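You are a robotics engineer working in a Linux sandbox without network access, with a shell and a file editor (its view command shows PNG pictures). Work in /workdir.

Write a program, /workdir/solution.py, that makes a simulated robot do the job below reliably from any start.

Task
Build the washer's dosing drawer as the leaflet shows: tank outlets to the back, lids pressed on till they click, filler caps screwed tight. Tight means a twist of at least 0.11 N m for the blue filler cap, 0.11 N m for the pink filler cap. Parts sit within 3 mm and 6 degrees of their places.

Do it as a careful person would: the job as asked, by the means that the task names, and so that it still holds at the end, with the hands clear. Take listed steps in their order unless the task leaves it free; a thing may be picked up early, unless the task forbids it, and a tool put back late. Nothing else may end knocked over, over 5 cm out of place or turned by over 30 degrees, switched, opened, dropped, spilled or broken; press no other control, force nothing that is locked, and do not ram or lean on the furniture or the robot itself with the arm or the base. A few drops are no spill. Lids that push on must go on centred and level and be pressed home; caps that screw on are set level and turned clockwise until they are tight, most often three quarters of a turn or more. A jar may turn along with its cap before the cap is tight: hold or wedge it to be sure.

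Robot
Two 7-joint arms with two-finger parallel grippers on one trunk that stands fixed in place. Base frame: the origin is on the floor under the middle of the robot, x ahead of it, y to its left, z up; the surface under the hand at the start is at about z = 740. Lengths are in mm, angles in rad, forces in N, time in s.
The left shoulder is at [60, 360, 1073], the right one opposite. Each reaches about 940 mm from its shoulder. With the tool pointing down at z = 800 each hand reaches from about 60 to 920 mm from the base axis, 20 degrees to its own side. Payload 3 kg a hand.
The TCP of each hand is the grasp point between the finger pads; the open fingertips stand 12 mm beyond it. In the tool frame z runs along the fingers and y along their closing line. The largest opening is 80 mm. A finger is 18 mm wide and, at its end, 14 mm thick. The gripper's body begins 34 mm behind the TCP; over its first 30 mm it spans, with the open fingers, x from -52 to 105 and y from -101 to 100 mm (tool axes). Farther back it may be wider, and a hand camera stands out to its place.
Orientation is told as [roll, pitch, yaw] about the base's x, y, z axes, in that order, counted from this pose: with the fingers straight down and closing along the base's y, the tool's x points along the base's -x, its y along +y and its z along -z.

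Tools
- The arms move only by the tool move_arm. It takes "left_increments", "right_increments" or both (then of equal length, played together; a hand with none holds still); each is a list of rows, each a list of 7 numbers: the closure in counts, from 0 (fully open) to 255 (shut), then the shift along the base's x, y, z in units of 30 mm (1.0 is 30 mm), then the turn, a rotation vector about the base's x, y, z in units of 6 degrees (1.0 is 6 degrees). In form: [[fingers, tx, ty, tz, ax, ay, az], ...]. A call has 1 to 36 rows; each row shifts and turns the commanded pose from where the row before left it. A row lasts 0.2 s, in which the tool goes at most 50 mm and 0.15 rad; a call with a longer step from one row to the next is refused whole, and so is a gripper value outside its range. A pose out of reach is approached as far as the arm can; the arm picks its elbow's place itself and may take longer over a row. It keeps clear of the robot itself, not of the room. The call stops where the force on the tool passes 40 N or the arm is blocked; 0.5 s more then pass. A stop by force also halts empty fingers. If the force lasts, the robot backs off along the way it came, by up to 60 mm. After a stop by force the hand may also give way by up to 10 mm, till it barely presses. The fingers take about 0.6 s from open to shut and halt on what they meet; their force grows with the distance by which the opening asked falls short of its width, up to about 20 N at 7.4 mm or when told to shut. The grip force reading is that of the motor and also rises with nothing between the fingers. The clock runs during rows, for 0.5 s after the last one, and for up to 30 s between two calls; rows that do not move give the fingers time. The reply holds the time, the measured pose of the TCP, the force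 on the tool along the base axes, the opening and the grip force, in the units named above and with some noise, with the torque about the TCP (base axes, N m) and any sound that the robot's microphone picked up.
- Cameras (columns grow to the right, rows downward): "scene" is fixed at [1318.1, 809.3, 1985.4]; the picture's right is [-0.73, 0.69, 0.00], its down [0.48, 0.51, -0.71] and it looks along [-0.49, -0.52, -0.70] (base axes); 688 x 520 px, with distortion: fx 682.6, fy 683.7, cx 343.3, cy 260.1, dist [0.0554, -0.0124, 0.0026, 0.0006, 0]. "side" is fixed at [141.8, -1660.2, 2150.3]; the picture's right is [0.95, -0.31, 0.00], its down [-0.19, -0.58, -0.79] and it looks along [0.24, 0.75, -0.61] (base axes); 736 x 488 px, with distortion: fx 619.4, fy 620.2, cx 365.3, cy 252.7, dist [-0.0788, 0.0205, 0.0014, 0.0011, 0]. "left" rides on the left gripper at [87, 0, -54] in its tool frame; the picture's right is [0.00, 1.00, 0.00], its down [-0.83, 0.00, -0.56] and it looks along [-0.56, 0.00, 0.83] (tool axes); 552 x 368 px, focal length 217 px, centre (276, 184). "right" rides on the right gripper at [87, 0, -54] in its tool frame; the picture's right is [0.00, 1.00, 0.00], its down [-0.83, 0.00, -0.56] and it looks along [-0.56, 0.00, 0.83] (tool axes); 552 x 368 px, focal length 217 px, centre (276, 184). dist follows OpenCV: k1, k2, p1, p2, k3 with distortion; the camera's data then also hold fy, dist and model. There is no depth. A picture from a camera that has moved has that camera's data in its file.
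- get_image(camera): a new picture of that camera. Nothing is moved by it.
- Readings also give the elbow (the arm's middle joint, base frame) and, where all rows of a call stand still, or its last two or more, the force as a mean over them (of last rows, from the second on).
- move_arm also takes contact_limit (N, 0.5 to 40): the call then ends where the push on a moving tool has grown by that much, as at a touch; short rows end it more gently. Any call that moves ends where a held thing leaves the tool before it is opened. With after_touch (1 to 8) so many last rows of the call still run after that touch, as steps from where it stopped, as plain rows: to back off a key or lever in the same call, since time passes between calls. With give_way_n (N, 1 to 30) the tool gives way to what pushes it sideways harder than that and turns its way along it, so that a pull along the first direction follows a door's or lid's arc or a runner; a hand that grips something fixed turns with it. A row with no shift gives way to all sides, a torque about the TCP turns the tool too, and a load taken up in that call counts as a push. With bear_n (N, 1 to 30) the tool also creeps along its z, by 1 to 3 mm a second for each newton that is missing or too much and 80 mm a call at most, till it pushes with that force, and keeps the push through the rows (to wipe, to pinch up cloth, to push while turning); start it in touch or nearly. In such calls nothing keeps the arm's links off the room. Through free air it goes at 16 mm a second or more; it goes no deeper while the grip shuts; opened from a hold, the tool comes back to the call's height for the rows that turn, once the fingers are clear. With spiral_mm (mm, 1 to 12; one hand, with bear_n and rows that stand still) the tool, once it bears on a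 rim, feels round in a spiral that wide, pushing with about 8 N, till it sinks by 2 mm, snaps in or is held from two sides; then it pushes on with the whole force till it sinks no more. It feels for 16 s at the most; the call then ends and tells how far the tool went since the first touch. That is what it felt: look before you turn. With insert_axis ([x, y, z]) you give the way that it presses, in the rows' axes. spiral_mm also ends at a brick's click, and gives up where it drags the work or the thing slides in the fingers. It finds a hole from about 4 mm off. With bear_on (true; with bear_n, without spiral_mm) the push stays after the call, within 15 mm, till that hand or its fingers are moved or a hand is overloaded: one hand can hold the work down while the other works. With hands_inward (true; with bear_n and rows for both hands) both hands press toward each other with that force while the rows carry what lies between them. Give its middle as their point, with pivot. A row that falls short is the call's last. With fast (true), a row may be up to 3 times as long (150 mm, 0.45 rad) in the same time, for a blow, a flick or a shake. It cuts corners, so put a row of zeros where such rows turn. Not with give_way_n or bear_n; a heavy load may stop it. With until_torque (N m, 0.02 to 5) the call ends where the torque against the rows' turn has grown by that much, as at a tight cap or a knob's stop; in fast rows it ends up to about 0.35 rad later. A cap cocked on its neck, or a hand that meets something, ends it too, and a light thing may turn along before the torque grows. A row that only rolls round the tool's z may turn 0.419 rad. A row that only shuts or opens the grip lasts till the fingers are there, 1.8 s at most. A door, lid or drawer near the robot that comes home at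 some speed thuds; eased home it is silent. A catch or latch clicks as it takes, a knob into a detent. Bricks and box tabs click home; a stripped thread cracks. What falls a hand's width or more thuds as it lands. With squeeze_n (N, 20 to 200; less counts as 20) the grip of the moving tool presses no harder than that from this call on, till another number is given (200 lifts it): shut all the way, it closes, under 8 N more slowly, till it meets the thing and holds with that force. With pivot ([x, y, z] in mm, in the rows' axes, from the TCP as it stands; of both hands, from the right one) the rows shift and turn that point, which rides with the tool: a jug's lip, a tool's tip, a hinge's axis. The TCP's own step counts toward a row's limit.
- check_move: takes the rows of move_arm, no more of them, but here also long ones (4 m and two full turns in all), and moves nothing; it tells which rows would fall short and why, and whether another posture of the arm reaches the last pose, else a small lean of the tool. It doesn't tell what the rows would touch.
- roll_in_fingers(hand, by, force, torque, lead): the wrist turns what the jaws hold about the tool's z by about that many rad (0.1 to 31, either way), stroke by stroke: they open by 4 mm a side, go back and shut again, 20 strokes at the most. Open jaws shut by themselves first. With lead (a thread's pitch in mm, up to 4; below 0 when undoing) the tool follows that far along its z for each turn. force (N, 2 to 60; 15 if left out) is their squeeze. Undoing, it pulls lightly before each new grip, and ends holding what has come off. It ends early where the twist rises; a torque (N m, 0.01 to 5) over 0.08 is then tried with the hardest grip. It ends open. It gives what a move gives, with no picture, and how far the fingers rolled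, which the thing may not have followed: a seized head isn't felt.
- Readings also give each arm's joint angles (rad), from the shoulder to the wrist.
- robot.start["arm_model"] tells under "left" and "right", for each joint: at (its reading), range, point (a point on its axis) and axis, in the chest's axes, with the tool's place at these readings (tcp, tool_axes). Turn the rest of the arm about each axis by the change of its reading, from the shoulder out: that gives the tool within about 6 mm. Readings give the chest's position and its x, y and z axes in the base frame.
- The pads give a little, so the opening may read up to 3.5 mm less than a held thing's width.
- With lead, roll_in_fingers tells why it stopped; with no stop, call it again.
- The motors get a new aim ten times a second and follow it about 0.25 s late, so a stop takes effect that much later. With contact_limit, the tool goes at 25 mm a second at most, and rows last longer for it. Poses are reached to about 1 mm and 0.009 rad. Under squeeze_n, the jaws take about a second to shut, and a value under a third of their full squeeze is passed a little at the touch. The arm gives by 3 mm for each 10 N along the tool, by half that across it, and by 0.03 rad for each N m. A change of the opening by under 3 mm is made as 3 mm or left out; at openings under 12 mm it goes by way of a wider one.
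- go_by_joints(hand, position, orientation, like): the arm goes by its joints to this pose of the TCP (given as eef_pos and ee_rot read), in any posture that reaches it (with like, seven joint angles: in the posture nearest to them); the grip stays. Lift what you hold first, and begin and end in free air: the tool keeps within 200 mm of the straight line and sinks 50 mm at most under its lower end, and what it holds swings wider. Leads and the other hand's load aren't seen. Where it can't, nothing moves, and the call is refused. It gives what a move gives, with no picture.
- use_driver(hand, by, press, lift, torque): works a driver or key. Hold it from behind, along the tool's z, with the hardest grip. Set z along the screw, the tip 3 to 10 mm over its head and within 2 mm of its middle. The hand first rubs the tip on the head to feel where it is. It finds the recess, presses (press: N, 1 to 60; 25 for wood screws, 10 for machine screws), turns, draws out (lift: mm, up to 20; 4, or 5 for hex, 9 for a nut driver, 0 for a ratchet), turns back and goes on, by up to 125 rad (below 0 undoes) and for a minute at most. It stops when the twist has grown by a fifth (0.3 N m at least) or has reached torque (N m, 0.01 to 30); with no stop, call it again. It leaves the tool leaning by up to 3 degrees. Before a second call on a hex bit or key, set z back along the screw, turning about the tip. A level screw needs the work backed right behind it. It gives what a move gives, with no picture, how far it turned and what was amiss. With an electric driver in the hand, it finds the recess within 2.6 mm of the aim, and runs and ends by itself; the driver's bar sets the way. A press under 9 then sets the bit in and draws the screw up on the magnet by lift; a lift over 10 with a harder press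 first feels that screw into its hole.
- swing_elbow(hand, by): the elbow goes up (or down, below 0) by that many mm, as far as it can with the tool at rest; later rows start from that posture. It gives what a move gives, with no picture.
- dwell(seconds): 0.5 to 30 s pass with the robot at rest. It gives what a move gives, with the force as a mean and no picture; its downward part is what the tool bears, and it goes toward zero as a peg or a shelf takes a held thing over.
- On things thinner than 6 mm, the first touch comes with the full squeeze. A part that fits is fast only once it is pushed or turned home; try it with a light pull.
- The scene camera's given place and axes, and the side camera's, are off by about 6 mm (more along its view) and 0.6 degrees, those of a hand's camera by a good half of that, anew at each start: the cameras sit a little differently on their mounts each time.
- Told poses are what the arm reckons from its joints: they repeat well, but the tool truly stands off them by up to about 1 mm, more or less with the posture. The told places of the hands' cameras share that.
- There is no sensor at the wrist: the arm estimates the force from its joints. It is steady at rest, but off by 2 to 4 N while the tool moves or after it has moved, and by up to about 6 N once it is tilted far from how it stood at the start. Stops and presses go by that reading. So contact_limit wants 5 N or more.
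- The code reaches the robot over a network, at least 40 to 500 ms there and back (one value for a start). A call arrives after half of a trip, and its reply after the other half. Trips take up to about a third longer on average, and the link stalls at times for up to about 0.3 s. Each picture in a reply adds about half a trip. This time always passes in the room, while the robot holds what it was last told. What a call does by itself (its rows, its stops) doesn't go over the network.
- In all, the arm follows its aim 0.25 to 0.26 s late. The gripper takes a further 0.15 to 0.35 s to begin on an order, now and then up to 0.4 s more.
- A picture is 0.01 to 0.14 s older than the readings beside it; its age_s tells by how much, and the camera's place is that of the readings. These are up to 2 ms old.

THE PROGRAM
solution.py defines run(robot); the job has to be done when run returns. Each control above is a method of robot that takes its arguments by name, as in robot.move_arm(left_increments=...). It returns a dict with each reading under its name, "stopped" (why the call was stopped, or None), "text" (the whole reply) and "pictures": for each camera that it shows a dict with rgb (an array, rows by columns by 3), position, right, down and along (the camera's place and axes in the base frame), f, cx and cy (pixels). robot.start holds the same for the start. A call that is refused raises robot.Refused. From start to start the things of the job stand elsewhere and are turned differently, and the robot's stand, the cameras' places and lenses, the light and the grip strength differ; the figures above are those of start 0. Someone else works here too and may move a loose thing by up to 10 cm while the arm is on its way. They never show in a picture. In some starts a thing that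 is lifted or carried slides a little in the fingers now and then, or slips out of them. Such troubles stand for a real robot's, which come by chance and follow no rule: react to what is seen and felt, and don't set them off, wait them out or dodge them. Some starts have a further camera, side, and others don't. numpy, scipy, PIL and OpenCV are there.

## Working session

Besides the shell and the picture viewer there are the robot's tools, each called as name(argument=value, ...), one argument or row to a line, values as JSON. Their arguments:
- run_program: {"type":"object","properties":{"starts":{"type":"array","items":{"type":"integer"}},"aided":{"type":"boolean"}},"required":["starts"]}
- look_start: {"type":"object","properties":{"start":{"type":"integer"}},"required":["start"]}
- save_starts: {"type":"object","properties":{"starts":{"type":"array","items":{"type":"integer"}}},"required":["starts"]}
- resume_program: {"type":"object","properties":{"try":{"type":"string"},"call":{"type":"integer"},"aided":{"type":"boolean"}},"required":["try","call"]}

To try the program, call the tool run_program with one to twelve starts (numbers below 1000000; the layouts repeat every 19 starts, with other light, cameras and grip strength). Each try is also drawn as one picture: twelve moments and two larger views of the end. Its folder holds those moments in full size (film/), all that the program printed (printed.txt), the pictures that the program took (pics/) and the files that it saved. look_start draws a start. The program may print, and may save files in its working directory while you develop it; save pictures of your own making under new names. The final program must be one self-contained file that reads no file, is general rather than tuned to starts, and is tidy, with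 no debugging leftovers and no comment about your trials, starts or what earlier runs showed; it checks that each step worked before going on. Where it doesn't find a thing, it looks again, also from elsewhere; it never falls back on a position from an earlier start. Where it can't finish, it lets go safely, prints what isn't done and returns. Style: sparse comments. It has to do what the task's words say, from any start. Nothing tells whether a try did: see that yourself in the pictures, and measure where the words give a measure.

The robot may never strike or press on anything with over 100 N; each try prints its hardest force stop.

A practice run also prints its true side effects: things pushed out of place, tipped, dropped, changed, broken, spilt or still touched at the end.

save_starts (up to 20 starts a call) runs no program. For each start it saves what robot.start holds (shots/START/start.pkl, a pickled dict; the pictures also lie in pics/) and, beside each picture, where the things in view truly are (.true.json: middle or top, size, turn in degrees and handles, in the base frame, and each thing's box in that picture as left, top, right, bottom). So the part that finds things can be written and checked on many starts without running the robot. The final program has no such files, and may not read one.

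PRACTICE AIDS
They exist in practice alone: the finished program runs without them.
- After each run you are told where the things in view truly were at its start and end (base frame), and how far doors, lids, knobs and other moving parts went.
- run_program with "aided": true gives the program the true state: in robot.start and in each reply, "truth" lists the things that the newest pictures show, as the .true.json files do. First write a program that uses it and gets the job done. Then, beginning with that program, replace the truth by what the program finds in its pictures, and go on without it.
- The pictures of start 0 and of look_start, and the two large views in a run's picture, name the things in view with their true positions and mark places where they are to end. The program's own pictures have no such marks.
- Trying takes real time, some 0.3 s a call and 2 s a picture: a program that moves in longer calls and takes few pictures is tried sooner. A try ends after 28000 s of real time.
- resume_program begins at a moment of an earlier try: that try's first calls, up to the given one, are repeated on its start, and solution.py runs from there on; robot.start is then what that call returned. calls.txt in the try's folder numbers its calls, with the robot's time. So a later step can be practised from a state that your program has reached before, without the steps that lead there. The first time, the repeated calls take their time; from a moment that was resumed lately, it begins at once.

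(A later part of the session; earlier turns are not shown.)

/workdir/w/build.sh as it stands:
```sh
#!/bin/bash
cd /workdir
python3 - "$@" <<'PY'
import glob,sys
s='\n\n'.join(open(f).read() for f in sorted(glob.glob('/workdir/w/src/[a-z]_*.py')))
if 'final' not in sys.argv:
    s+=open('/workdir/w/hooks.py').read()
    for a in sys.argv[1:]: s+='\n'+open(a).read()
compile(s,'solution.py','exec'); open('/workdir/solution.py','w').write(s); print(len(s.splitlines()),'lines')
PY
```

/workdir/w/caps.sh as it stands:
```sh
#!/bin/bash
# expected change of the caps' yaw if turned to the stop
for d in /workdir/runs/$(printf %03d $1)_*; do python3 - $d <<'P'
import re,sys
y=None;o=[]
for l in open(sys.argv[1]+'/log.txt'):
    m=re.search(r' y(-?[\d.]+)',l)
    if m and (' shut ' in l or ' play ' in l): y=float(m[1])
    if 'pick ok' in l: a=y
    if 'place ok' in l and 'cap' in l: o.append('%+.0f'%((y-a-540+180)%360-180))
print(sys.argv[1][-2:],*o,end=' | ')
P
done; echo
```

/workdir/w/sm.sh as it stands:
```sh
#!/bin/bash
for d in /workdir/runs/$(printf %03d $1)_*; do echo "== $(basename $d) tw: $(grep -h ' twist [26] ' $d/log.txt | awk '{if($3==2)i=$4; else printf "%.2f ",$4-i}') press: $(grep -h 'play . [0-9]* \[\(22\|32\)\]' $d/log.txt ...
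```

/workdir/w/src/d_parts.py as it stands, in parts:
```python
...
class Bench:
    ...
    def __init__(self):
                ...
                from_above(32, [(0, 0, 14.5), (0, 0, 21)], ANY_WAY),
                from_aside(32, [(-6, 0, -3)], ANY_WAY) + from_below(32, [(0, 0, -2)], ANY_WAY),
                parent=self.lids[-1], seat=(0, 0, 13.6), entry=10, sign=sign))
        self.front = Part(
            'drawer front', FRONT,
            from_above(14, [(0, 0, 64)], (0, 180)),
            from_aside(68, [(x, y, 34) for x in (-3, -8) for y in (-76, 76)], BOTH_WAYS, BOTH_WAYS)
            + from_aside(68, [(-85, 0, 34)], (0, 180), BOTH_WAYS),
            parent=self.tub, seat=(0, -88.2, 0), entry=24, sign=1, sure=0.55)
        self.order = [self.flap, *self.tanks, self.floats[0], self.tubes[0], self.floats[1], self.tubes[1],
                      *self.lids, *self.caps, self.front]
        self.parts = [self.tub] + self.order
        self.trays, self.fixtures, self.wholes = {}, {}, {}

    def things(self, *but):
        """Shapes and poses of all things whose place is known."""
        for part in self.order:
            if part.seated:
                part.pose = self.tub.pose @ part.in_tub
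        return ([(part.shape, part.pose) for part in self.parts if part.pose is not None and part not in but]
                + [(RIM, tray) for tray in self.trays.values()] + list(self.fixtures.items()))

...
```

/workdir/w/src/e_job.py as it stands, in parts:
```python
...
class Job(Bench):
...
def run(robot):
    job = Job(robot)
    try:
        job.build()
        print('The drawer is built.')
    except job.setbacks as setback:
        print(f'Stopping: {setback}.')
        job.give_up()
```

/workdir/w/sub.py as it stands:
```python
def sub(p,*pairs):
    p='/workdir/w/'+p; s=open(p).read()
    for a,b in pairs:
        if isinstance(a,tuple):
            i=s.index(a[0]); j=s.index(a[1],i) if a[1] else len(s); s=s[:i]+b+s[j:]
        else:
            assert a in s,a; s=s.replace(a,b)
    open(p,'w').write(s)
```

```bash
cd /workdir/w; ./sm.sh 58; ./caps.sh 58
```

```text
== 058_start37 tw: 0.14 0.10 0.26  press: 825.6 826.4  j3: 0.3
 348   sits drawer front False
== 058_start38 tw: 0.29 0.26  press: 825.4 824.7  j3: 0.5
 272   MOVED pink filler cap [-62.3  43.6   0. ]
== 058_start39 tw: 0.25 0.32  press: 826.0 825.6  j3: 0.4
 131    SLIDE filter tube of the blue tank (0.2 -0.0 -41.8 y15.0) -> (-1.3 0.1 -42.3 y15.0 t0.0,0.3)
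 166    SLIDE filter tube of the pink tank (0.7 0.0 -42.4 y-15.0) -> (0.7 0.4 -43.9 y-15.0)
== 058_start40 tw: 0.20 0.30  press: 825.0 825.2  j3: 0.2
 341   sits drawer front False [61.1 88.2 74.3  0.1  0.  -0. ] 0.57
== 058_start41 tw: 0.26 0.11 0.21  press: 825.8 825.4  j3: 0.4
  36   MOVED tub [99.2 -7.1  0. ]
 132    SLIDE filter tube of the blue tank (0.5 -0.0 -42.1 y15.0) -> (0.5 -0.1 -43.1 y15.0)
== 058_start42 tw: 0.16 0.19  press: 825.3 825.4  j3: 0.6
  58    SLIDE gel flap (-0.3 -0.0 -47.3 y-90.0) -> (1.4 0.9 -47.1 y-90.0 t2.5,-0.1)
 279    SLIDE pink filler cap (0.4 0.0 -14.3 y-15.0) -> (0.3 0.1 -16.3 y-15.0)
37 +151 +166 | 38 +149 -166 | 39 +150 +149 | 40 +150 +164 | 41 +150 +150 | 42 +150 -164 | 
```

```bash
cd /workdir/w; sed -i 's/seat=(0, -88.2, 0), entry=24/seat=(0, -88.2, 1), entry=23/' src/d_parts.py; cat > /tmp/cfg.py <<'E'
DROP_SEED=5; DROP_P=0.6; DROP_TRIES=3; DROP_PARTS=('tube','cap','front','flap')
E
./build.sh /tmp/cfg.py w/drop_hook.py; cat dl.sh
```

```text
1736 lines
#!/bin/bash
# drop log: RUN START
awk '/DROP/{f=1} f&&/DROP|FOUND|!!| grip |take_up|put_down|drag|SLIDE|MOVED|thud|STOPPED|CRASH|sits.*False/{print} /mount ok/{f=0} !f&&/!!|MOVED|SLIDE|CRASH/{print; if(/!!/)f=1}' /workdir/runs/$(printf %03d $1)_start$2/log.txt | sed 's/filter tube of the/tube/; s/float of the/float/; s/filler //; s/ Trouble//; s/  */ /g' | grep -v "slipped out" | cut -c1-${3:-120}
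```

run_program(
  starts=[22,30],
)

```text
start 22: the program ran to its end; ended at 1076 s after 542 calls; force stops 0; side effects: none; picture: runs/059_start22/film.png
truly, at the start (base frame, mm): drawer tub middle [759.0, 37.0, 758.0], turned -49.0 degrees; blue tank middle [690.0, 242.0, 774.0], turned -83.0 degrees; filter tube middle [610.0, 400.0, 768.0], turned -83.0 degrees; level float middle [667.0, 402.0, 752.0], turned -83.0 degrees; pink tank middle [690.0, -192.0, 774.0], turned -90.0 degrees; filter tube middle [630.0, -358.0, 768.0], turned -90.0 degrees; level float middle [687.0, -354.0, 752.0], turned -90.0 degrees; gel flap middle [809.0, -210.0, 768.0], turned -90.0 degrees; drawer front middle [805.0, 334.0, 779.0], turned -83.0 degrees; blue tank lid middle [673.0, 326.0, 755.0], turned -83.0 degrees; blue filler cap middle [730.0, 410.0, 751.0], turned -83.0 degrees; pink tank lid middle [683.0, -278.0, 755.0], turned -90.0 degrees; pink filler cap middle [750.0, -354.0, 751.0], turned -90.0 degrees; detergent parts tray middle [715.0, 323.0, 746.0], turned -83.0 degrees; softener parts tray middle [725.0, -270.0, 748.0], turned -90.0 degrees
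truly, at the end (base frame, mm): drawer tub middle [658.0, 25.0, 758.0], turned -90.0 degrees; blue tank middle [671.0, 86.0, 774.0], turned -90.0 degrees; filter tube middle [700.0, 85.0, 772.0], turned -113.0 degrees; level float middle [632.0, 85.0, 756.0], turned -130.0 degrees; pink tank middle [671.0, -36.0, 774.0], turned -91.0 degrees; filter tube middle [700.0, -36.0, 772.0], turned -61.0 degrees; level float middle [632.0, -35.0, 756.0], turned -47.0 degrees; gel flap middle [645.0, 25.0, 768.0], turned 90.0 degrees; drawer front middle [575.0, 25.0, 776.0], turned -90.0 degrees; blue tank lid middle [664.0, 86.0, 811.0], turned -90.0 degrees; blue filler cap middle [664.0, 86.0, 820.0], turned 67.0 degrees; pink tank lid middle [664.0, -36.0, 811.0], turned -91.0 degrees; pink filler cap middle [664.0, -36.0, 820.0], turned -130.0 degrees; detergent parts tray middle [715.0, 323.0, 746.0], turned -83.0 degrees; softener parts tray middle [725.0, -270.0, 748.0], turned -90.0 degrees
Setback: the gel flap slipped out of the fingers.
Setback: the pink filler cap slipped out of the fingers.
Setback: the drawer front slipped out of the fingers.
Setback: the drawer front needs another grip.
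The drawer is built.
t 1076.1 calls 542 pics 112 cpu 259

start 30: the program ran to its end; ended at 835 s after 428 calls; force stops 0; side effects: none; picture: runs/059_start30/film.png
truly, at the start (base frame, mm): drawer tub middle [687.0, -83.0, 758.0], turned -1.0 degrees; blue tank middle [665.0, 141.0, 774.0], turned -90.0 degrees; filter tube middle [603.0, 307.0, 768.0], turned -90.0 degrees; level float middle [660.0, 303.0, 752.0], turned -90.0 degrees; pink tank middle [635.0, -290.0, 774.0], turned -89.0 degrees; filter tube middle [578.0, -457.0, 768.0], turned -89.0 degrees; level float middle [635.0, -452.0, 752.0], turned -89.0 degrees; gel flap middle [754.0, -305.0, 768.0], turned -89.0 degrees; drawer front middle [789.0, 220.0, 779.0], turned -90.0 degrees; blue tank lid middle [657.0, 227.0, 755.0], turned -90.0 degrees; blue filler cap middle [723.0, 304.0, 751.0], turned -90.0 degrees; pink tank lid middle [630.0, -376.0, 755.0], turned -89.0 degrees; pink filler cap middle [698.0, -451.0, 751.0], turned -89.0 degrees; detergent parts tray middle [699.0, 220.0, 746.0], turned -90.0 degrees; softener parts tray middle [672.0, -367.0, 748.0], turned -89.0 degrees
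truly, at the end (base frame, mm): drawer tub middle [622.0, -74.0, 758.0], turned -92.0 degrees; blue tank middle [637.0, -14.0, 774.0], turned -93.0 degrees; filter tube middle [666.0, -15.0, 772.0], turned -124.0 degrees; level float middle [598.0, -12.0, 756.0], turned -136.0 degrees; pink tank middle [631.0, -136.0, 774.0], turned -93.0 degrees; filter tube middle [660.0, -137.0, 772.0], turned -73.0 degrees; level float middle [593.0, -134.0, 756.0], turned -79.0 degrees; gel flap middle [608.0, -74.0, 768.0], turned -93.0 degrees; drawer front middle [538.0, -71.0, 776.0], turned -92.0 degrees; blue tank lid middle [630.0, -14.0, 811.0], turned -93.0 degrees; blue filler cap middle [630.0, -14.0, 820.0], turned 58.0 degrees; pink tank lid middle [624.0, -135.0, 811.0], turned -93.0 degrees; pink filler cap middle [624.0, -135.0, 820.0], turned 59.0 degrees; softener parts tray middle [672.0, -367.0, 748.0], turned -89.0 degrees; detergent parts tray middle [699.0, 220.0, 746.0], turned -90.0 degrees
truly, parts that move: green mailer left front ear turns from 90 (shut) to 0 (open) degrees: -0 at the start, -0 to -0 on the way, -0 at the end; green mailer front wall turns from 90 (shut) to 0 (open) degrees: 0 at the start, 0 to 0 on the way, 0 at the end; green mailer right front ear turns from 90 (shut) to 0 (open) degrees: -0 at the start, -0 to -0 on the way, -0 at the end
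Setback: the gel flap slipped out of the fingers.
Setback: the filter tube of the pink tank slipped out of the fingers.
Setback: the drawer front slipped out of the fingers.
The drawer is built.
t 834.5 calls 428 pics 91 cpu 300
```

```bash
cd /workdir/w; for s in 22 30; do echo == $s; grep "DROP\|!!\|FOUND\|take_up\|put_down\|CRASH\|STOPPED\|drag" ../runs/059_start$s/log.txt | cut -c1-140 | head -48; done
```

```text
== 22
  57   DROP gel flap (723.3 -81.7 827.9 y-89.4)
  60 !! play Trouble the gel flap slipped out of the fingers
  78  FOUND gel flap (776.1 -105.1 742.6 y87.4 t-89.1,-0.6) 0.73
  90 !! SWING l (593.3 280.0 1070.1 y-107.6 t18.7,-56.5) [-1.5  1.4  1.7  2.2 -0.5  1.  -1.5] 176.7
  93 !! SWING r (596.1 -248.1 1070.0 y9.0 t58.4,-10.0) [-0.5  0.1  0.4  2.1  1.1  1.3 -0.8] 183.2
 105   take_up_fallen ok ['gel flap'] t=200
 108 !! SWING l (520.1 400.1 1070.1 y-0.1 t0.4,-0.0) [-0.  -0.3 -0.   2.4 -0.   1.  -0.1] 206.6
 339   DROP pink filler cap (678.6 -88.0 839.3 y-24.9)
 342 !! play Trouble the pink filler cap slipped out of the fingers
 360  FOUND pink filler cap (697.7 -98.7 753.8 y-178.3 t-0.0,-179.4) 0.74
 372 !! SWING l (599.9 264.4 1069.9 y-165.3 t72.1,-19.2) [ 1.7 -1.4 -1.5  2.2 -0.2  0.9 -2.7] 677.4
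 375 !! SWING r (600.2 -256.5 1070.6 y90.6 t-0.3,-75.1) [ 1.7 -1.5 -1.5  2.2 -0.2  0.8 -1.4] 685.6
 389 !! SWING r (519.1 -399.7 1070.4 y-0.3 t-0.4,0.1) [-0.  -0.3 -0.1  2.4 -0.   1.  -0.1] 706.2
 390   take_up_fallen ok ['pink filler cap'] t=707
 393 !! SWING l (519.8 399.6 1071.0 y0.3) [-0.1 -0.3  0.   2.4 -0.   1.  -0.1] 714.9
 444   DROP drawer front (707.0 201.5 840.3 y-85.6)
 447 !! play Trouble the drawer front slipped out of the fingers
 465  FOUND drawer front (733.9 223.6 760.4 y-69.6 t-89.7,2.0) 0.54
 477 !! SWING r (598.5 -254.0 1070.0 y41.4 t0.7,-15.5) [ 0.9 -0.1 -0.7  2.3  0.1  0.8 -0.6] 936.1
 480 !! SWING l (658.1 307.7 1069.8 y-168.5 t89.0,0.0) [-1.5  1.6  1.6  2.1  0.   0.7 -3.1] 943.0
 494 !! SWING l (520.9 399.5 1070.1 y0.0) [-0.1 -0.3 -0.   2.3 -0.   1.  -0.1] 965.2
 495   take_up_fallen ok ['drawer front'] t=966
 495 !! place Trouble the drawer front needs another grip
 502   put_down ok [] t=984
 506 !! SWING r (519.7 -399.7 999.9 y0.0) [-0.  -0.2 -0.1  2.5 -0.   0.8 -0.1] 991.9
 519  FOUND drawer front (634.5 -267.7 744.0 y89.9) 0.67
== 30
  55   DROP gel flap (696.9 -213.2 827.3 y-90.0 t-0.3,-0.4)
  58 !! play Trouble the gel flap slipped out of the fingers
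  76  FOUND gel flap (696.8 -237.2 754.5 y-89.1 t0.0,-29.3) 0.72
 195   DROP filter tube of the pink tank (578.8 -455.7 807.0 y0.2)
 198 !! play Trouble the filter tube of the pink tank slipped out of the fingers
 216  FOUND filter tube of the pink tank (578.1 -455.1 744.0 y-36.9) 0.63
 385   DROP drawer front (574.4 -27.3 840.1 y-92.2)
 388 !! play Trouble the drawer front slipped out of the fingers
 406  FOUND drawer front (570.1 -27.5 813.3 y-91.0 t0.3,0.4) 0.47
```

```bash
cd /workdir/w; python3 mkresume.py 38 35 250 11 0; cat > /tmp/pop.py <<'E'
_gb0=Job.get_bearings
def _gb1(J):
    _gb0(J); J.lids[0].fast=J.lids[0].done=False; J.things()
Job.get_bearings=_gb1
E
./build.sh /tmp/res.py /tmp/pop.py
```

```text
1720 lines
```

resume_program(
  try="038_start35",
  call=250,
)

```text
start 35: the program ran to its end; ended at 663 s after 79 calls; force stops 0; side effects: none; picture: runs/060_start35/film.png
truly, at the start (base frame, mm): drawer tub middle [736.0, -69.0, 758.0], turned 26.0 degrees; blue tank middle [610.0, 144.0, 774.0], turned -100.0 degrees; filter tube middle [580.0, 318.0, 768.0], turned -100.0 degrees; level float middle [635.0, 304.0, 752.0], turned -100.0 degrees; pink tank middle [640.0, -292.0, 774.0], turned -90.0 degrees; filter tube middle [580.0, -458.0, 768.0], turned -90.0 degrees; level float middle [637.0, -454.0, 752.0], turned -90.0 degrees; gel flap middle [759.0, -310.0, 768.0], turned -90.0 degrees; drawer front middle [747.0, 199.0, 779.0], turned -100.0 degrees; blue tank lid middle [618.0, 230.0, 755.0], turned -100.0 degrees; blue filler cap middle [697.0, 293.0, 751.0], turned -100.0 degrees; pink tank lid middle [633.0, -378.0, 755.0], turned -90.0 degrees; pink filler cap middle [700.0, -454.0, 751.0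], turned -90.0 degrees; detergent parts tray middle [658.0, 215.0, 746.0], turned -100.0 degrees; softener parts tray middle [675.0, -370.0, 748.0], turned -90.0 degrees
truly, at the end (base frame, mm): drawer tub middle [610.0, -78.0, 758.0], turned -90.0 degrees; blue tank middle [623.0, -17.0, 774.0], turned -89.0 degrees; filter tube middle [652.0, -16.0, 772.0], turned -144.0 degrees; pink tank middle [624.0, -139.0, 774.0], turned -90.0 degrees; filter tube middle [652.0, -140.0, 772.0], turned -46.0 degrees; level float middle [584.0, -138.0, 756.0], turned -77.0 degrees; gel flap middle [596.0, -79.0, 768.0], turned -90.0 degrees; drawer front middle [527.0, -78.0, 776.0], turned -90.0 degrees; blue tank lid middle [616.0, -17.0, 811.0], turned -89.0 degrees; blue filler cap middle [616.0, -17.0, 820.0], turned 66.0 degrees; pink tank lid middle [616.0, -139.0, 811.0], turned -90.0 degrees; pink filler cap middle [616.0, -139.0, 820.0], turned 75.0 degrees; softener parts tray middle [675.0, -370.0, 748.0], turned -90.0 degrees; detergent parts tray middle [658.0, 215.0, 746.0], turned -100.0 degrees
truly, parts that move: green mailer left front ear turns from 90 (shut) to 0 (open) degrees: -0 at the start, -0 to -0 on the way, -0 at the end; green mailer front wall turns from 90 (shut) to 0 (open) degrees: 0 at the start, 0 to 0 on the way, 0 at the end; green mailer right front ear turns from 90 (shut) to 0 (open) degrees: -0 at the start, -0 to -0 on the way, -0 at the end; green mailer right inner wall turns from 90 (shut) to 0 (open) degrees: 0 at the start, 0 to 0 on the way, 0 at the end
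The drawer is built.
t 662.8 calls 79 pics 11 cpu 28
```

```bash
cd /workdir/w; L=../runs/060_start35/log.txt; grep "heard\|twist\|mount\|sits\|\[22\]\|\[32\]\|!!" $L | cut -c1-130 | head -14; grep -n "#" src/*.py | grep -v "# ----" | cut -c1-160; python3 - <<'E'
import ast,glob,re
s='\n\n'.join(open(f).read() for f in sorted(glob.glob('/workdir/w/src/[a-z]_*.py')))
t=ast.parse(s)
names={n.name for n in ast.walk(t) if isinstance(n,(ast.FunctionDef,ast.ClassDef))}|{n.id for n in ast.walk(t) if isinstance(n,ast.Name)}|{n.attr for n in ast.walk(t) if isinstance(n,ast.Attribute) and isinstance(n.ctx,ast.Store)}|{a.arg for n in ast.walk(t) if isinstance(n,ast.arguments) for a in n.args}
print('used once:',[n for n in sorted(names) if len(re.findall(r'\b'+n+r'\b',s))==1])
E
```

```text
   3     heard: snap
   3    play l 15 [22] (614.5 -17.2 825.5 y-178.8) STOP
   6   sits blue lid True [-0.3 -0.  -1.   0.  -0.1  0. ] 0.96
   6  mount ok ['blue lid'] t=496
  41    twist 2 0.105 43.9 (618.4 -139.9 831.6 y99.1 t-0.0,0.3)
  49    twist 6 0.300 31.0 (618.7 -140.4 830.7 y-0.5)
  57   sits pink filler cap True [-0.1 -0.   0.6  0.  -0.  -0. ] 0.63
  57  mount ok ['pink filler cap'] t=612
  75   sits drawer front True [-0.3 -1.   1.3  1.  -0.1  0.2] 0.72
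  75  mount ok ['drawer front'] t=647
  77   sits gel flap True [ 0.2 -0.  -0.1  0.   0.1 -0.1] 0.52
  77   sits blue lid True [ 0.5  0.4  0.4 -0.6  0.9  0.7] 0.77
  77   sits pink lid True [-0.1  0.6 -0.5  0.1  0.4 -0.4] 0.85
  77   sits blue filler cap True [-0.1  0.9  0.3 -0.2  0.   0. ] 0.69
src/e_job.py:5:EASY_THREAD = 8.3  # rad that a cap runs on before it begins to seal
src/e_job.py:6:TIGHT = 0.11  # N m
src/e_job.py:428:        beyond = 0 if drop or part in self.lids else 6  # a lid that is pushed while held latches short of home
used once: ['Exception', 'bool', 'enumerate', 'next', 'property', 'run', 'super', 'tuple']
```

```bash
cd /workdir/w; cat > /tmp/e.py <<'E'
exec(open('/workdir/w/sub.py').read())
sub('src/e_job.py',
("else 6  # a lid that is pushed while held latches short of home","else 6"),
("""    except job.setbacks as setback:
        print(f'Stopping: {setback}.')
""","""    except Exception as reason:
        print(f'Stopping: {reason}.')
"""))
E
python3 /tmp/e.py; ./build.sh final; cp -r src src_final1; cp ../solution.py /workdir/w/final1.py; grep -n "open(\|pickle\|truth\|_log\|print(" ../solution.py; sed -n '/def tighten/,/def check/p' ../solution.py; tail -50 ../solution.py
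```

```text
1608 lines
1371:        print('Not done:', ', '.join(part.name for part in self.parts if not part.done) or 'the last check')
1566:                    print(f'Setback: {setback}.')
1592:                print(f'Setback: {setback}.')
1605:        print('The drawer is built.')
1607:        print(f'Stopping: {reason}.')
    def tighten(hand, start):
        """One slow stroke with a grip that slips before the lid would work loose; tells whether the cap is tight."""
        hand.jaws(44)
        hand.go(start)
        idle = hand.twist(6, 2)
        hand.jaws(0, squeeze_n=23)
        hand.move(hand.goal @ frame(z=-0.5, yaw=-64))
        torque = hand.twist(6, 6) - idle
        held = hand.opening > 28
        hand.jaws(44, squeeze_n=200)
        return held and torque > TIGHT

    def screw(self, hand, cap):
        """Turns the cap clockwise till it is tight, while the other hand steadies the drawer."""
        helper = self.other(hand)
        target = frame(*cap.pose[:2, 3], self.seat(cap)[2, 3] + 20.5, hand.free_yaw(cap.pose) + 45)
        hand.jaws(44)
        self.travel(hand, raised(target, 30))
        self.steady(helper, self.lids[cap is self.caps[0]])
        hand.go(raised(target, 15))
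        hand.feel(target, 8, 3)
        if cap.turned < EASY_THREAD - 0.5:
            cap.turned += hand.roll(by=EASY_THREAD - cap.turned, force=20, torque=0.2, lead=PITCH)
        if hand.stopped and cap.turned < 4:
            hand.roll(by=-cap.turned - 3, force=20, lead=-PITCH)
            cap.turned = 0.0
        else:
            cap.fast = any(self.tighten(hand, raised(target, -PITCH)) for _ in range(4))
        hand.jaws(44)
        hand.go(raised(hand.goal, 35))
        helper.goal = helper.pose
        helper.go(raised(helper.goal, 15), raised(helper.goal, 15) @ frame(z=100))
        self.park(helper)
        if not cap.fast:
            raise Trouble(f'the {cap.name} is not tight')

    def check(self, hand, part):
        middle = []
        for hand in self.hands:
            for _ in range(4):
                try:
                    middle.append(self.survey(hand))
                    break
                except self.setbacks as setback:
                    print(f'Setback: {setback}.')
                    self.regroup()
            else:
                raise Trouble(f'the {hand.side} side of the bench could not be made out')
        self.find(self.tub, middle, (*WORKSPACE[:2], -300, 300))

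    def build(self):
        """Takes the steps in order; after a setback, frees the hands and looks for the part anew."""
        self.get_bearings()
        setbacks, shaken = Counter(), False
        while True:
            part = next((part for part in self.parts if not part.done), None)
            try:
                if shaken:
                    self.regroup()
                if not part:
                    return self.inspect()
                for lost in self.parts:
                    if lost.pose is None or (shaken and lost is part):
                        self.search(lost)
                if part is self.tub:
                    self.set_tub(part)
                else:
                    self.mount(part)
                part.done, shaken = True, False
            except self.setbacks as setback:
                print(f'Setback: {setback}.')
                if part and part.parent:
                    part.seated = False
                shaken = True
                setbacks[part] += 1
                if setbacks[part] > 6:
                    raise Trouble('too many setbacks') from setback


def run(robot):
    job = Job(robot)
    try:
        job.build()
        print('The drawer is built.')
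    except Exception as reason:
        print(f'Stopping: {reason}.')
        job.give_up()
```

run_program(
  starts=[43,44,45,46,47,48],
)

```text
start 43: the program ran to its end; ended at 730 s after 333 calls; force stops 0; side effects: none; picture: runs/061_start43/film.png
truly, at the start (base frame, mm): drawer tub middle [834.0, -64.0, 758.0], turned 150.0 degrees; blue tank middle [760.0, 152.0, 774.0], turned -72.0 degrees; filter tube middle [653.0, 292.0, 768.0], turned -72.0 degrees; level float middle [708.0, 305.0, 752.0], turned -72.0 degrees; pink tank middle [730.0, -289.0, 774.0], turned -89.0 degrees; filter tube middle [672.0, -456.0, 768.0], turned -89.0 degrees; level float middle [729.0, -451.0, 752.0], turned -89.0 degrees; gel flap middle [848.0, -305.0, 768.0], turned -89.0 degrees; drawer front middle [855.0, 264.0, 779.0], turned -72.0 degrees; blue tank lid middle [727.0, 231.0, 755.0], turned -72.0 degrees; blue filler cap middle [768.0, 324.0, 751.0], turned -72.0 degrees; pink tank lid middle [723.0, -375.0, 755.0], turned -89.0 degrees; pink filler cap middle [786.0, -435.0, 751.0], turned -24.0 degrees; detergent parts tray middle [770.0, 236.0, 746.0], turned -72.0 degrees; softener parts tray middle [765.0, -366.0, 748.0], turned -89.0 degrees
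truly, at the end (base frame, mm): drawer tub middle [679.0, -63.0, 758.0], turned -89.0 degrees; blue tank middle [690.0, -2.0, 774.0], turned -90.0 degrees; filter tube middle [719.0, -2.0, 772.0], turned -102.0 degrees; pink tank middle [692.0, -124.0, 774.0], turned -90.0 degrees; filter tube middle [721.0, -124.0, 772.0], turned -59.0 degrees; level float middle [653.0, -124.0, 756.0], turned -76.0 degrees; gel flap middle [665.0, -63.0, 768.0], turned -89.0 degrees; drawer front middle [595.0, -64.0, 776.0], turned -89.0 degrees; blue tank lid middle [683.0, -2.0, 811.0], turned -90.0 degrees; blue filler cap middle [683.0, -2.0, 820.0], turned 62.0 degrees; pink tank lid middle [685.0, -124.0, 811.0], turned -90.0 degrees; pink filler cap middle [685.0, -124.0, 820.0], turned 172.0 degrees; softener parts tray middle [765.0, -366.0, 748.0], turned -89.0 degrees; detergent parts tray middle [770.0, 236.0, 746.0], turned -72.0 degrees
truly, parts that move: green mailer left front ear turns from 90 (shut) to 0 (open) degrees: -0 at the start, -0 to -0 on the way, -0 at the end; green mailer front wall turns from 90 (shut) to 0 (open) degrees: 0 at the start, 0 to 0 on the way, 0 at the end; green mailer right front ear turns from 90 (shut) to 0 (open) degrees: -0 at the start, -0 to -0 on the way, -0 at the end
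The drawer is built.

start 44: the program ran to its end; ended at 751 s after 349 calls; force stops 0; side effects: none; picture: runs/061_start44/film.png
truly, at the start (base frame, mm): drawer tub middle [703.0, -103.0, 758.0], turned -164.0 degrees; blue tank middle [647.0, 154.0, 774.0], turned -79.0 degrees; filter tube middle [555.0, 305.0, 768.0], turned -79.0 degrees; level float middle [612.0, 312.0, 752.0], turned -79.0 degrees; pink tank middle [640.0, -292.0, 774.0], turned -90.0 degrees; filter tube middle [580.0, -458.0, 768.0], turned -90.0 degrees; level float middle [637.0, -454.0, 752.0], turned -90.0 degrees; gel flap middle [759.0, -310.0, 768.0], turned -90.0 degrees; drawer front middle [754.0, 255.0, 779.0], turned -79.0 degrees; blue tank lid middle [623.0, 237.0, 755.0], turned -79.0 degrees; blue filler cap middle [673.0, 324.0, 751.0], turned -79.0 degrees; pink tank lid middle [633.0, -378.0, 755.0], turned -90.0 degrees; pink filler cap middle [700.0, -454.0, 751.0], turned -90.0 degrees; softener parts tray middle [675.0, -370.0, 748.0], turned -90.0 degrees; detergent parts tray middle [666.0, 237.0, 746.0], turned -79.0 degrees
truly, at the end (base frame, mm): drawer tub middle [605.0, -66.0, 758.0], turned -91.0 degrees; blue tank middle [618.0, -5.0, 774.0], turned -91.0 degrees; filter tube middle [646.0, -5.0, 772.0], turned -108.0 degrees; level float middle [579.0, -4.0, 756.0], turned -125.0 degrees; pink tank middle [617.0, -127.0, 774.0], turned -91.0 degrees; filter tube middle [646.0, -127.0, 772.0], turned -45.0 degrees; level float middle [577.0, -126.0, 756.0], turned -77.0 degrees; gel flap middle [592.0, -65.0, 768.0], turned -91.0 degrees; drawer front middle [521.0, -64.0, 776.0], turned -91.0 degrees; blue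 tank lid middle [611.0, -5.0, 811.0], turned -91.0 degrees; blue filler cap middle [611.0, -5.0, 820.0], turned 70.0 degrees; pink tank lid middle [610.0, -127.0, 812.0], turned -91.0 degrees; pink filler cap middle [610.0, -127.0, 821.0], turned 73.0 degrees; softener parts tray middle [675.0, -370.0, 748.0], turned -90.0 degrees; detergent parts tray middle [666.0, 237.0, 746.0], turned -79.0 degrees
truly, parts that move: green mailer right front ear turns from 90 (shut) to 0 (open) degrees: -0 at the start, -0 to -0 on the way, -0 at the end; green mailer right inner wall turns from 90 (shut) to 0 (open) degrees: 0 at the start, 0 to 0 on the way, 0 at the end
The drawer is built.

start 45: the program ran to its end; ended at 731 s after 344 calls; force stops 0; side effects: none; picture: runs/061_start45/film.png
truly, at the start (base frame, mm): drawer tub middle [652.0, -11.0, 758.0], turned 75.0 degrees; blue tank middle [622.0, 192.0, 774.0], turned -96.0 degrees; filter tube middle [579.0, 363.0, 768.0], turned -96.0 degrees; level float middle [635.0, 353.0, 752.0], turned -96.0 degrees; pink tank middle [648.0, -234.0, 774.0], turned -85.0 degrees; filter tube middle [604.0, -405.0, 768.0], turned -85.0 degrees; level float middle [660.0, -396.0, 752.0], turned -85.0 degrees; gel flap middle [768.0, -241.0, 768.0], turned -85.0 degrees; drawer front middle [754.0, 256.0, 779.0], turned -96.0 degrees; blue tank lid middle [624.0, 278.0, 755.0], turned -96.0 degrees; blue filler cap middle [698.0, 346.0, 751.0], turned -96.0 degrees; pink tank lid middle [649.0, -321.0, 755.0], turned -85.0 degrees; pink filler cap middle [723.0, -390.0, 751.0], turned -85.0 degrees; detergent parts tray middle [665.0, 266.0, 746.0], turned -96.0 degrees; softener parts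 tray middle [690.0, -309.0, 748.0], turned -85.0 degrees
truly, at the end (base frame, mm): drawer tub middle [616.0, -22.0, 758.0], turned -90.0 degrees; blue tank middle [629.0, 39.0, 774.0], turned -91.0 degrees; filter tube middle [659.0, 38.0, 772.0], turned -127.0 degrees; pink tank middle [628.0, -83.0, 774.0], turned -91.0 degrees; filter tube middle [657.0, -84.0, 772.0], turned -55.0 degrees; level float middle [589.0, -82.0, 756.0], turned -71.0 degrees; gel flap middle [603.0, -23.0, 768.0], turned -90.0 degrees; drawer front middle [532.0, -21.0, 776.0], turned -90.0 degrees; blue tank lid middle [622.0, 39.0, 811.0], turned -91.0 degrees; blue filler cap middle [622.0, 39.0, 820.0], turned 68.0 degrees; pink tank lid middle [621.0, -83.0, 811.0], turned -91.0 degrees; pink filler cap middle [621.0, -83.0, 820.0], turned 64.0 degrees; softener parts tray middle [690.0, -309.0, 748.0], turned -85.0 degrees; detergent parts tray middle [665.0, 266.0, 746.0], turned -96.0 degrees
The drawer is built.

start 46: the program ran to its end; ended at 657 s after 339 calls; force stops 0; side effects: none; picture: runs/061_start46/film.png
truly, at the start (base frame, mm): drawer tub middle [781.0, 114.0, 758.0], turned 93.0 degrees; blue tank middle [814.0, 310.0, 774.0], turned -73.0 degrees; filter tube middle [708.0, 452.0, 768.0], turned -73.0 degrees; level float middle [764.0, 464.0, 752.0], turned -73.0 degrees; pink tank middle [739.0, -134.0, 774.0], turned -80.0 degrees; filter tube middle [710.0, -308.0, 768.0], turned -80.0 degrees; level float middle [765.0, -294.0, 752.0], turned -80.0 degrees; gel flap middle [858.0, -130.0, 768.0], turned -80.0 degrees; drawer front middle [911.0, 420.0, 779.0], turned -73.0 degrees; blue tank lid middle [782.0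, 390.0, 755.0], turned -73.0 degrees; blue filler cap middle [824.0, 482.0, 751.0], turned -73.0 degrees; pink tank lid middle [747.0, -220.0, 755.0], turned -80.0 degrees; pink filler cap middle [827.0, -283.0, 751.0], turned -80.0 degrees; softener parts tray middle [787.0, -205.0, 748.0], turned -80.0 degrees; detergent parts tray middle [825.0, 395.0, 746.0], turned -73.0 degrees
truly, at the end (base frame, mm): drawer tub middle [688.0, 93.0, 758.0], turned -90.0 degrees; blue tank middle [702.0, 154.0, 774.0], turned -91.0 degrees; filter tube middle [730.0, 154.0, 772.0], turned -117.0 degrees; level float middle [662.0, 154.0, 756.0], turned -150.0 degrees; pink tank middle [701.0, 32.0, 774.0], turned -91.0 degrees; filter tube middle [730.0, 32.0, 772.0], turned -50.0 degrees; level float middle [662.0, 33.0, 756.0], turned -35.0 degrees; gel flap middle [675.0, 93.0, 768.0], turned -90.0 degrees; drawer front middle [604.0, 94.0, 776.0], turned -90.0 degrees; blue tank lid middle [694.0, 154.0, 811.0], turned -91.0 degrees; blue filler cap middle [694.0, 154.0, 820.0], turned 61.0 degrees; pink tank lid middle [694.0, 32.0, 811.0], turned -91.0 degrees; pink filler cap middle [694.0, 32.0, 820.0], turned 70.0 degrees; detergent parts tray middle [825.0, 395.0, 746.0], turned -73.0 degrees; softener parts tray middle [787.0, -205.0, 748.0], turned -80.0 degrees
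truly, parts that move: green mailer left front ear turns from 90 (shut) to 0 (open) degrees: -0 at the start, -0 to -0 on the way, -0 at the end; green mailer front wall turns from 90 (shut) to 0 (open) degrees: 0 at the start, 0 to 0 on the way, 0 at the end; green mailer right front ear turns from 90 (shut) to 0 (open) degrees: -0 at the start, -0 to -0 on the way, -0 at the end
The drawer is built.

start 47: the program ran to its end; ended at 663 s after 337 calls; force stops 0; side effects: none; picture: runs/061_start47/film.png
truly, at the start (base frame, mm): drawer tub middle [659.0, -44.0, 758.0], turned -172.0 degrees; blue tank middle [631.0, 195.0, 774.0], turned -100.0 degrees; filter tube middle [600.0, 369.0, 768.0], turned -100.0 degrees; level float middle [655.0, 356.0, 752.0], turned -100.0 degrees; pink tank middle [630.0, -237.0, 774.0], turned -93.0 degrees; filter tube middle [563.0, -400.0, 768.0], turned -93.0 degrees; level float middle [620.0, -398.0, 752.0], turned -93.0 degrees; gel flap middle [747.0, -260.0, 768.0], turned -93.0 degrees; drawer front middle [767.0, 251.0, 779.0], turned -100.0 degrees; blue tank lid middle [638.0, 281.0, 755.0], turned -100.0 degrees; blue filler cap middle [717.0, 345.0, 751.0], turned -100.0 degrees; pink tank lid middle [619.0, -322.0, 755.0], turned -93.0 degrees; pink filler cap middle [683.0, -401.0, 751.0], turned -93.0 degrees; softener parts tray middle [661.0, -316.0, 748.0], turned -93.0 degrees; detergent parts tray middle [678.0, 266.0, 746.0], turned -100.0 degrees
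truly, at the end (base frame, mm): drawer tub middle [605.0, -23.0, 758.0], turned -92.0 degrees; blue tank middle [620.0, 38.0, 774.0], turned -93.0 degrees; filter tube middle [649.0, 36.0, 772.0], turned -132.0 degrees; level float middle [582.0, 40.0, 756.0], turned -178.0 degrees; pink tank middle [615.0, -84.0, 774.0], turned -92.0 degrees; filter tube middle [644.0, -85.0, 772.0], turned -63.0 degrees; level float middle [577.0, -83.0, 756.0], turned -81.0 degrees; gel flap middle [592.0, -22.0, 768.0], turned -92.0 degrees; drawer front middle [521.0, -19.0, 776.0], turned -92.0 degrees; blue tank lid middle [613.0, 38.0, 811.0], turned -93.0 degrees; blue filler cap middle [613.0, 38.0, 820.0], turned 63.0 degrees; pink tank lid middle [608.0, -84.0, 811.0], turned -92.0 degrees; pink filler cap middle [608.0, -84.0, 820.0], turned 71.0 degrees; softener parts tray middle [661.0, -316.0, 748.0], turned -93.0 degrees; detergent parts tray middle [678.0, 266.0, 746.0], turned -100.0 degrees
truly, parts that move: green mailer front wall turns from 90 (shut) to 0 (open) degrees: 0 at the start, 0 to 0 on the way, 0 at the end; green mailer right front ear turns from 90 (shut) to 0 (open) degrees: -0 at the start, -0 to -0 on the way, -0 at the end
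The drawer is built.

start 48: the program ran to its end; ended at 771 s after 342 calls; force stops 0; side effects: none; picture: runs/061_start48/film.png
truly, at the start (base frame, mm): drawer tub middle [729.0, 17.0, 758.0], turned 60.0 degrees; blue tank middle [726.0, 240.0, 774.0], turned -83.0 degrees; filter tube middle [647.0, 398.0, 768.0], turned -83.0 degrees; level float middle [704.0, 401.0, 752.0], turned -83.0 degrees; pink tank middle [685.0, -190.0, 774.0], turned -91.0 degrees; filter tube middle [623.0, -355.0, 768.0], turned -91.0 degrees; level float middle [673.0, -357.0, 752.0], turned -167.0 degrees; gel flap middle [803.0, -209.0, 768.0], turned -91.0 degrees; drawer front middle [841.0, 332.0, 779.0], turned -83.0 degrees; blue tank lid middle [709.0, 325.0, 755.0], turned -83.0 degrees; blue filler cap middle [766.0, 408.0, 751.0], turned -83.0 degrees; pink tank lid middle [677.0, -275.0, 755.0], turned -91.0 degrees; pink filler cap middle [727.0, -347.0, 751.0], turned -8.0 degrees; softener parts tray middle [719.0, -268.0, 748.0], turned -91.0 degrees; detergent parts tray middle [751.0, 322.0, 746.0], turned -83.0 degrees
truly, at the end (base frame, mm): drawer tub middle [675.0, 35.0, 758.0], turned -91.0 degrees; blue tank middle [689.0, 95.0, 774.0], turned -92.0 degrees; filter tube middle [718.0, 94.0, 772.0], turned -115.0 degrees; level float middle [649.0, 96.0, 756.0], turned -99.0 degrees; pink tank middle [686.0, -26.0, 774.0], turned -92.0 degrees; filter tube middle [714.0, -27.0, 772.0], turned -61.0 degrees; level float middle [646.0, -25.0, 756.0], turned -49.0 degrees; gel flap middle [661.0, 34.0, 768.0], turned -92.0 degrees; drawer front middle [591.0, 37.0, 776.0], turned -91.0 degrees; blue tank lid middle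 [682.0, 95.0, 811.0], turned -92.0 degrees; blue filler cap middle [682.0, 95.0, 820.0], turned 65.0 degrees; pink tank lid middle [679.0, -26.0, 812.0], turned -92.0 degrees; pink filler cap middle [679.0, -26.0, 821.0], turned 171.0 degrees; softener parts tray middle [719.0, -268.0, 748.0], turned -91.0 degrees; detergent parts tray middle [751.0, 322.0, 746.0], turned -83.0 degrees
truly, parts that move: green mailer front wall turns from 90 (shut) to 0 (open) degrees: 0 at the start, 0 to 0 on the way, 0 at the end; green mailer right front ear turns from 90 (shut) to 0 (open) degrees: -0 at the start, -0 to -0 on the way, -0 at the end
The drawer is built.
```

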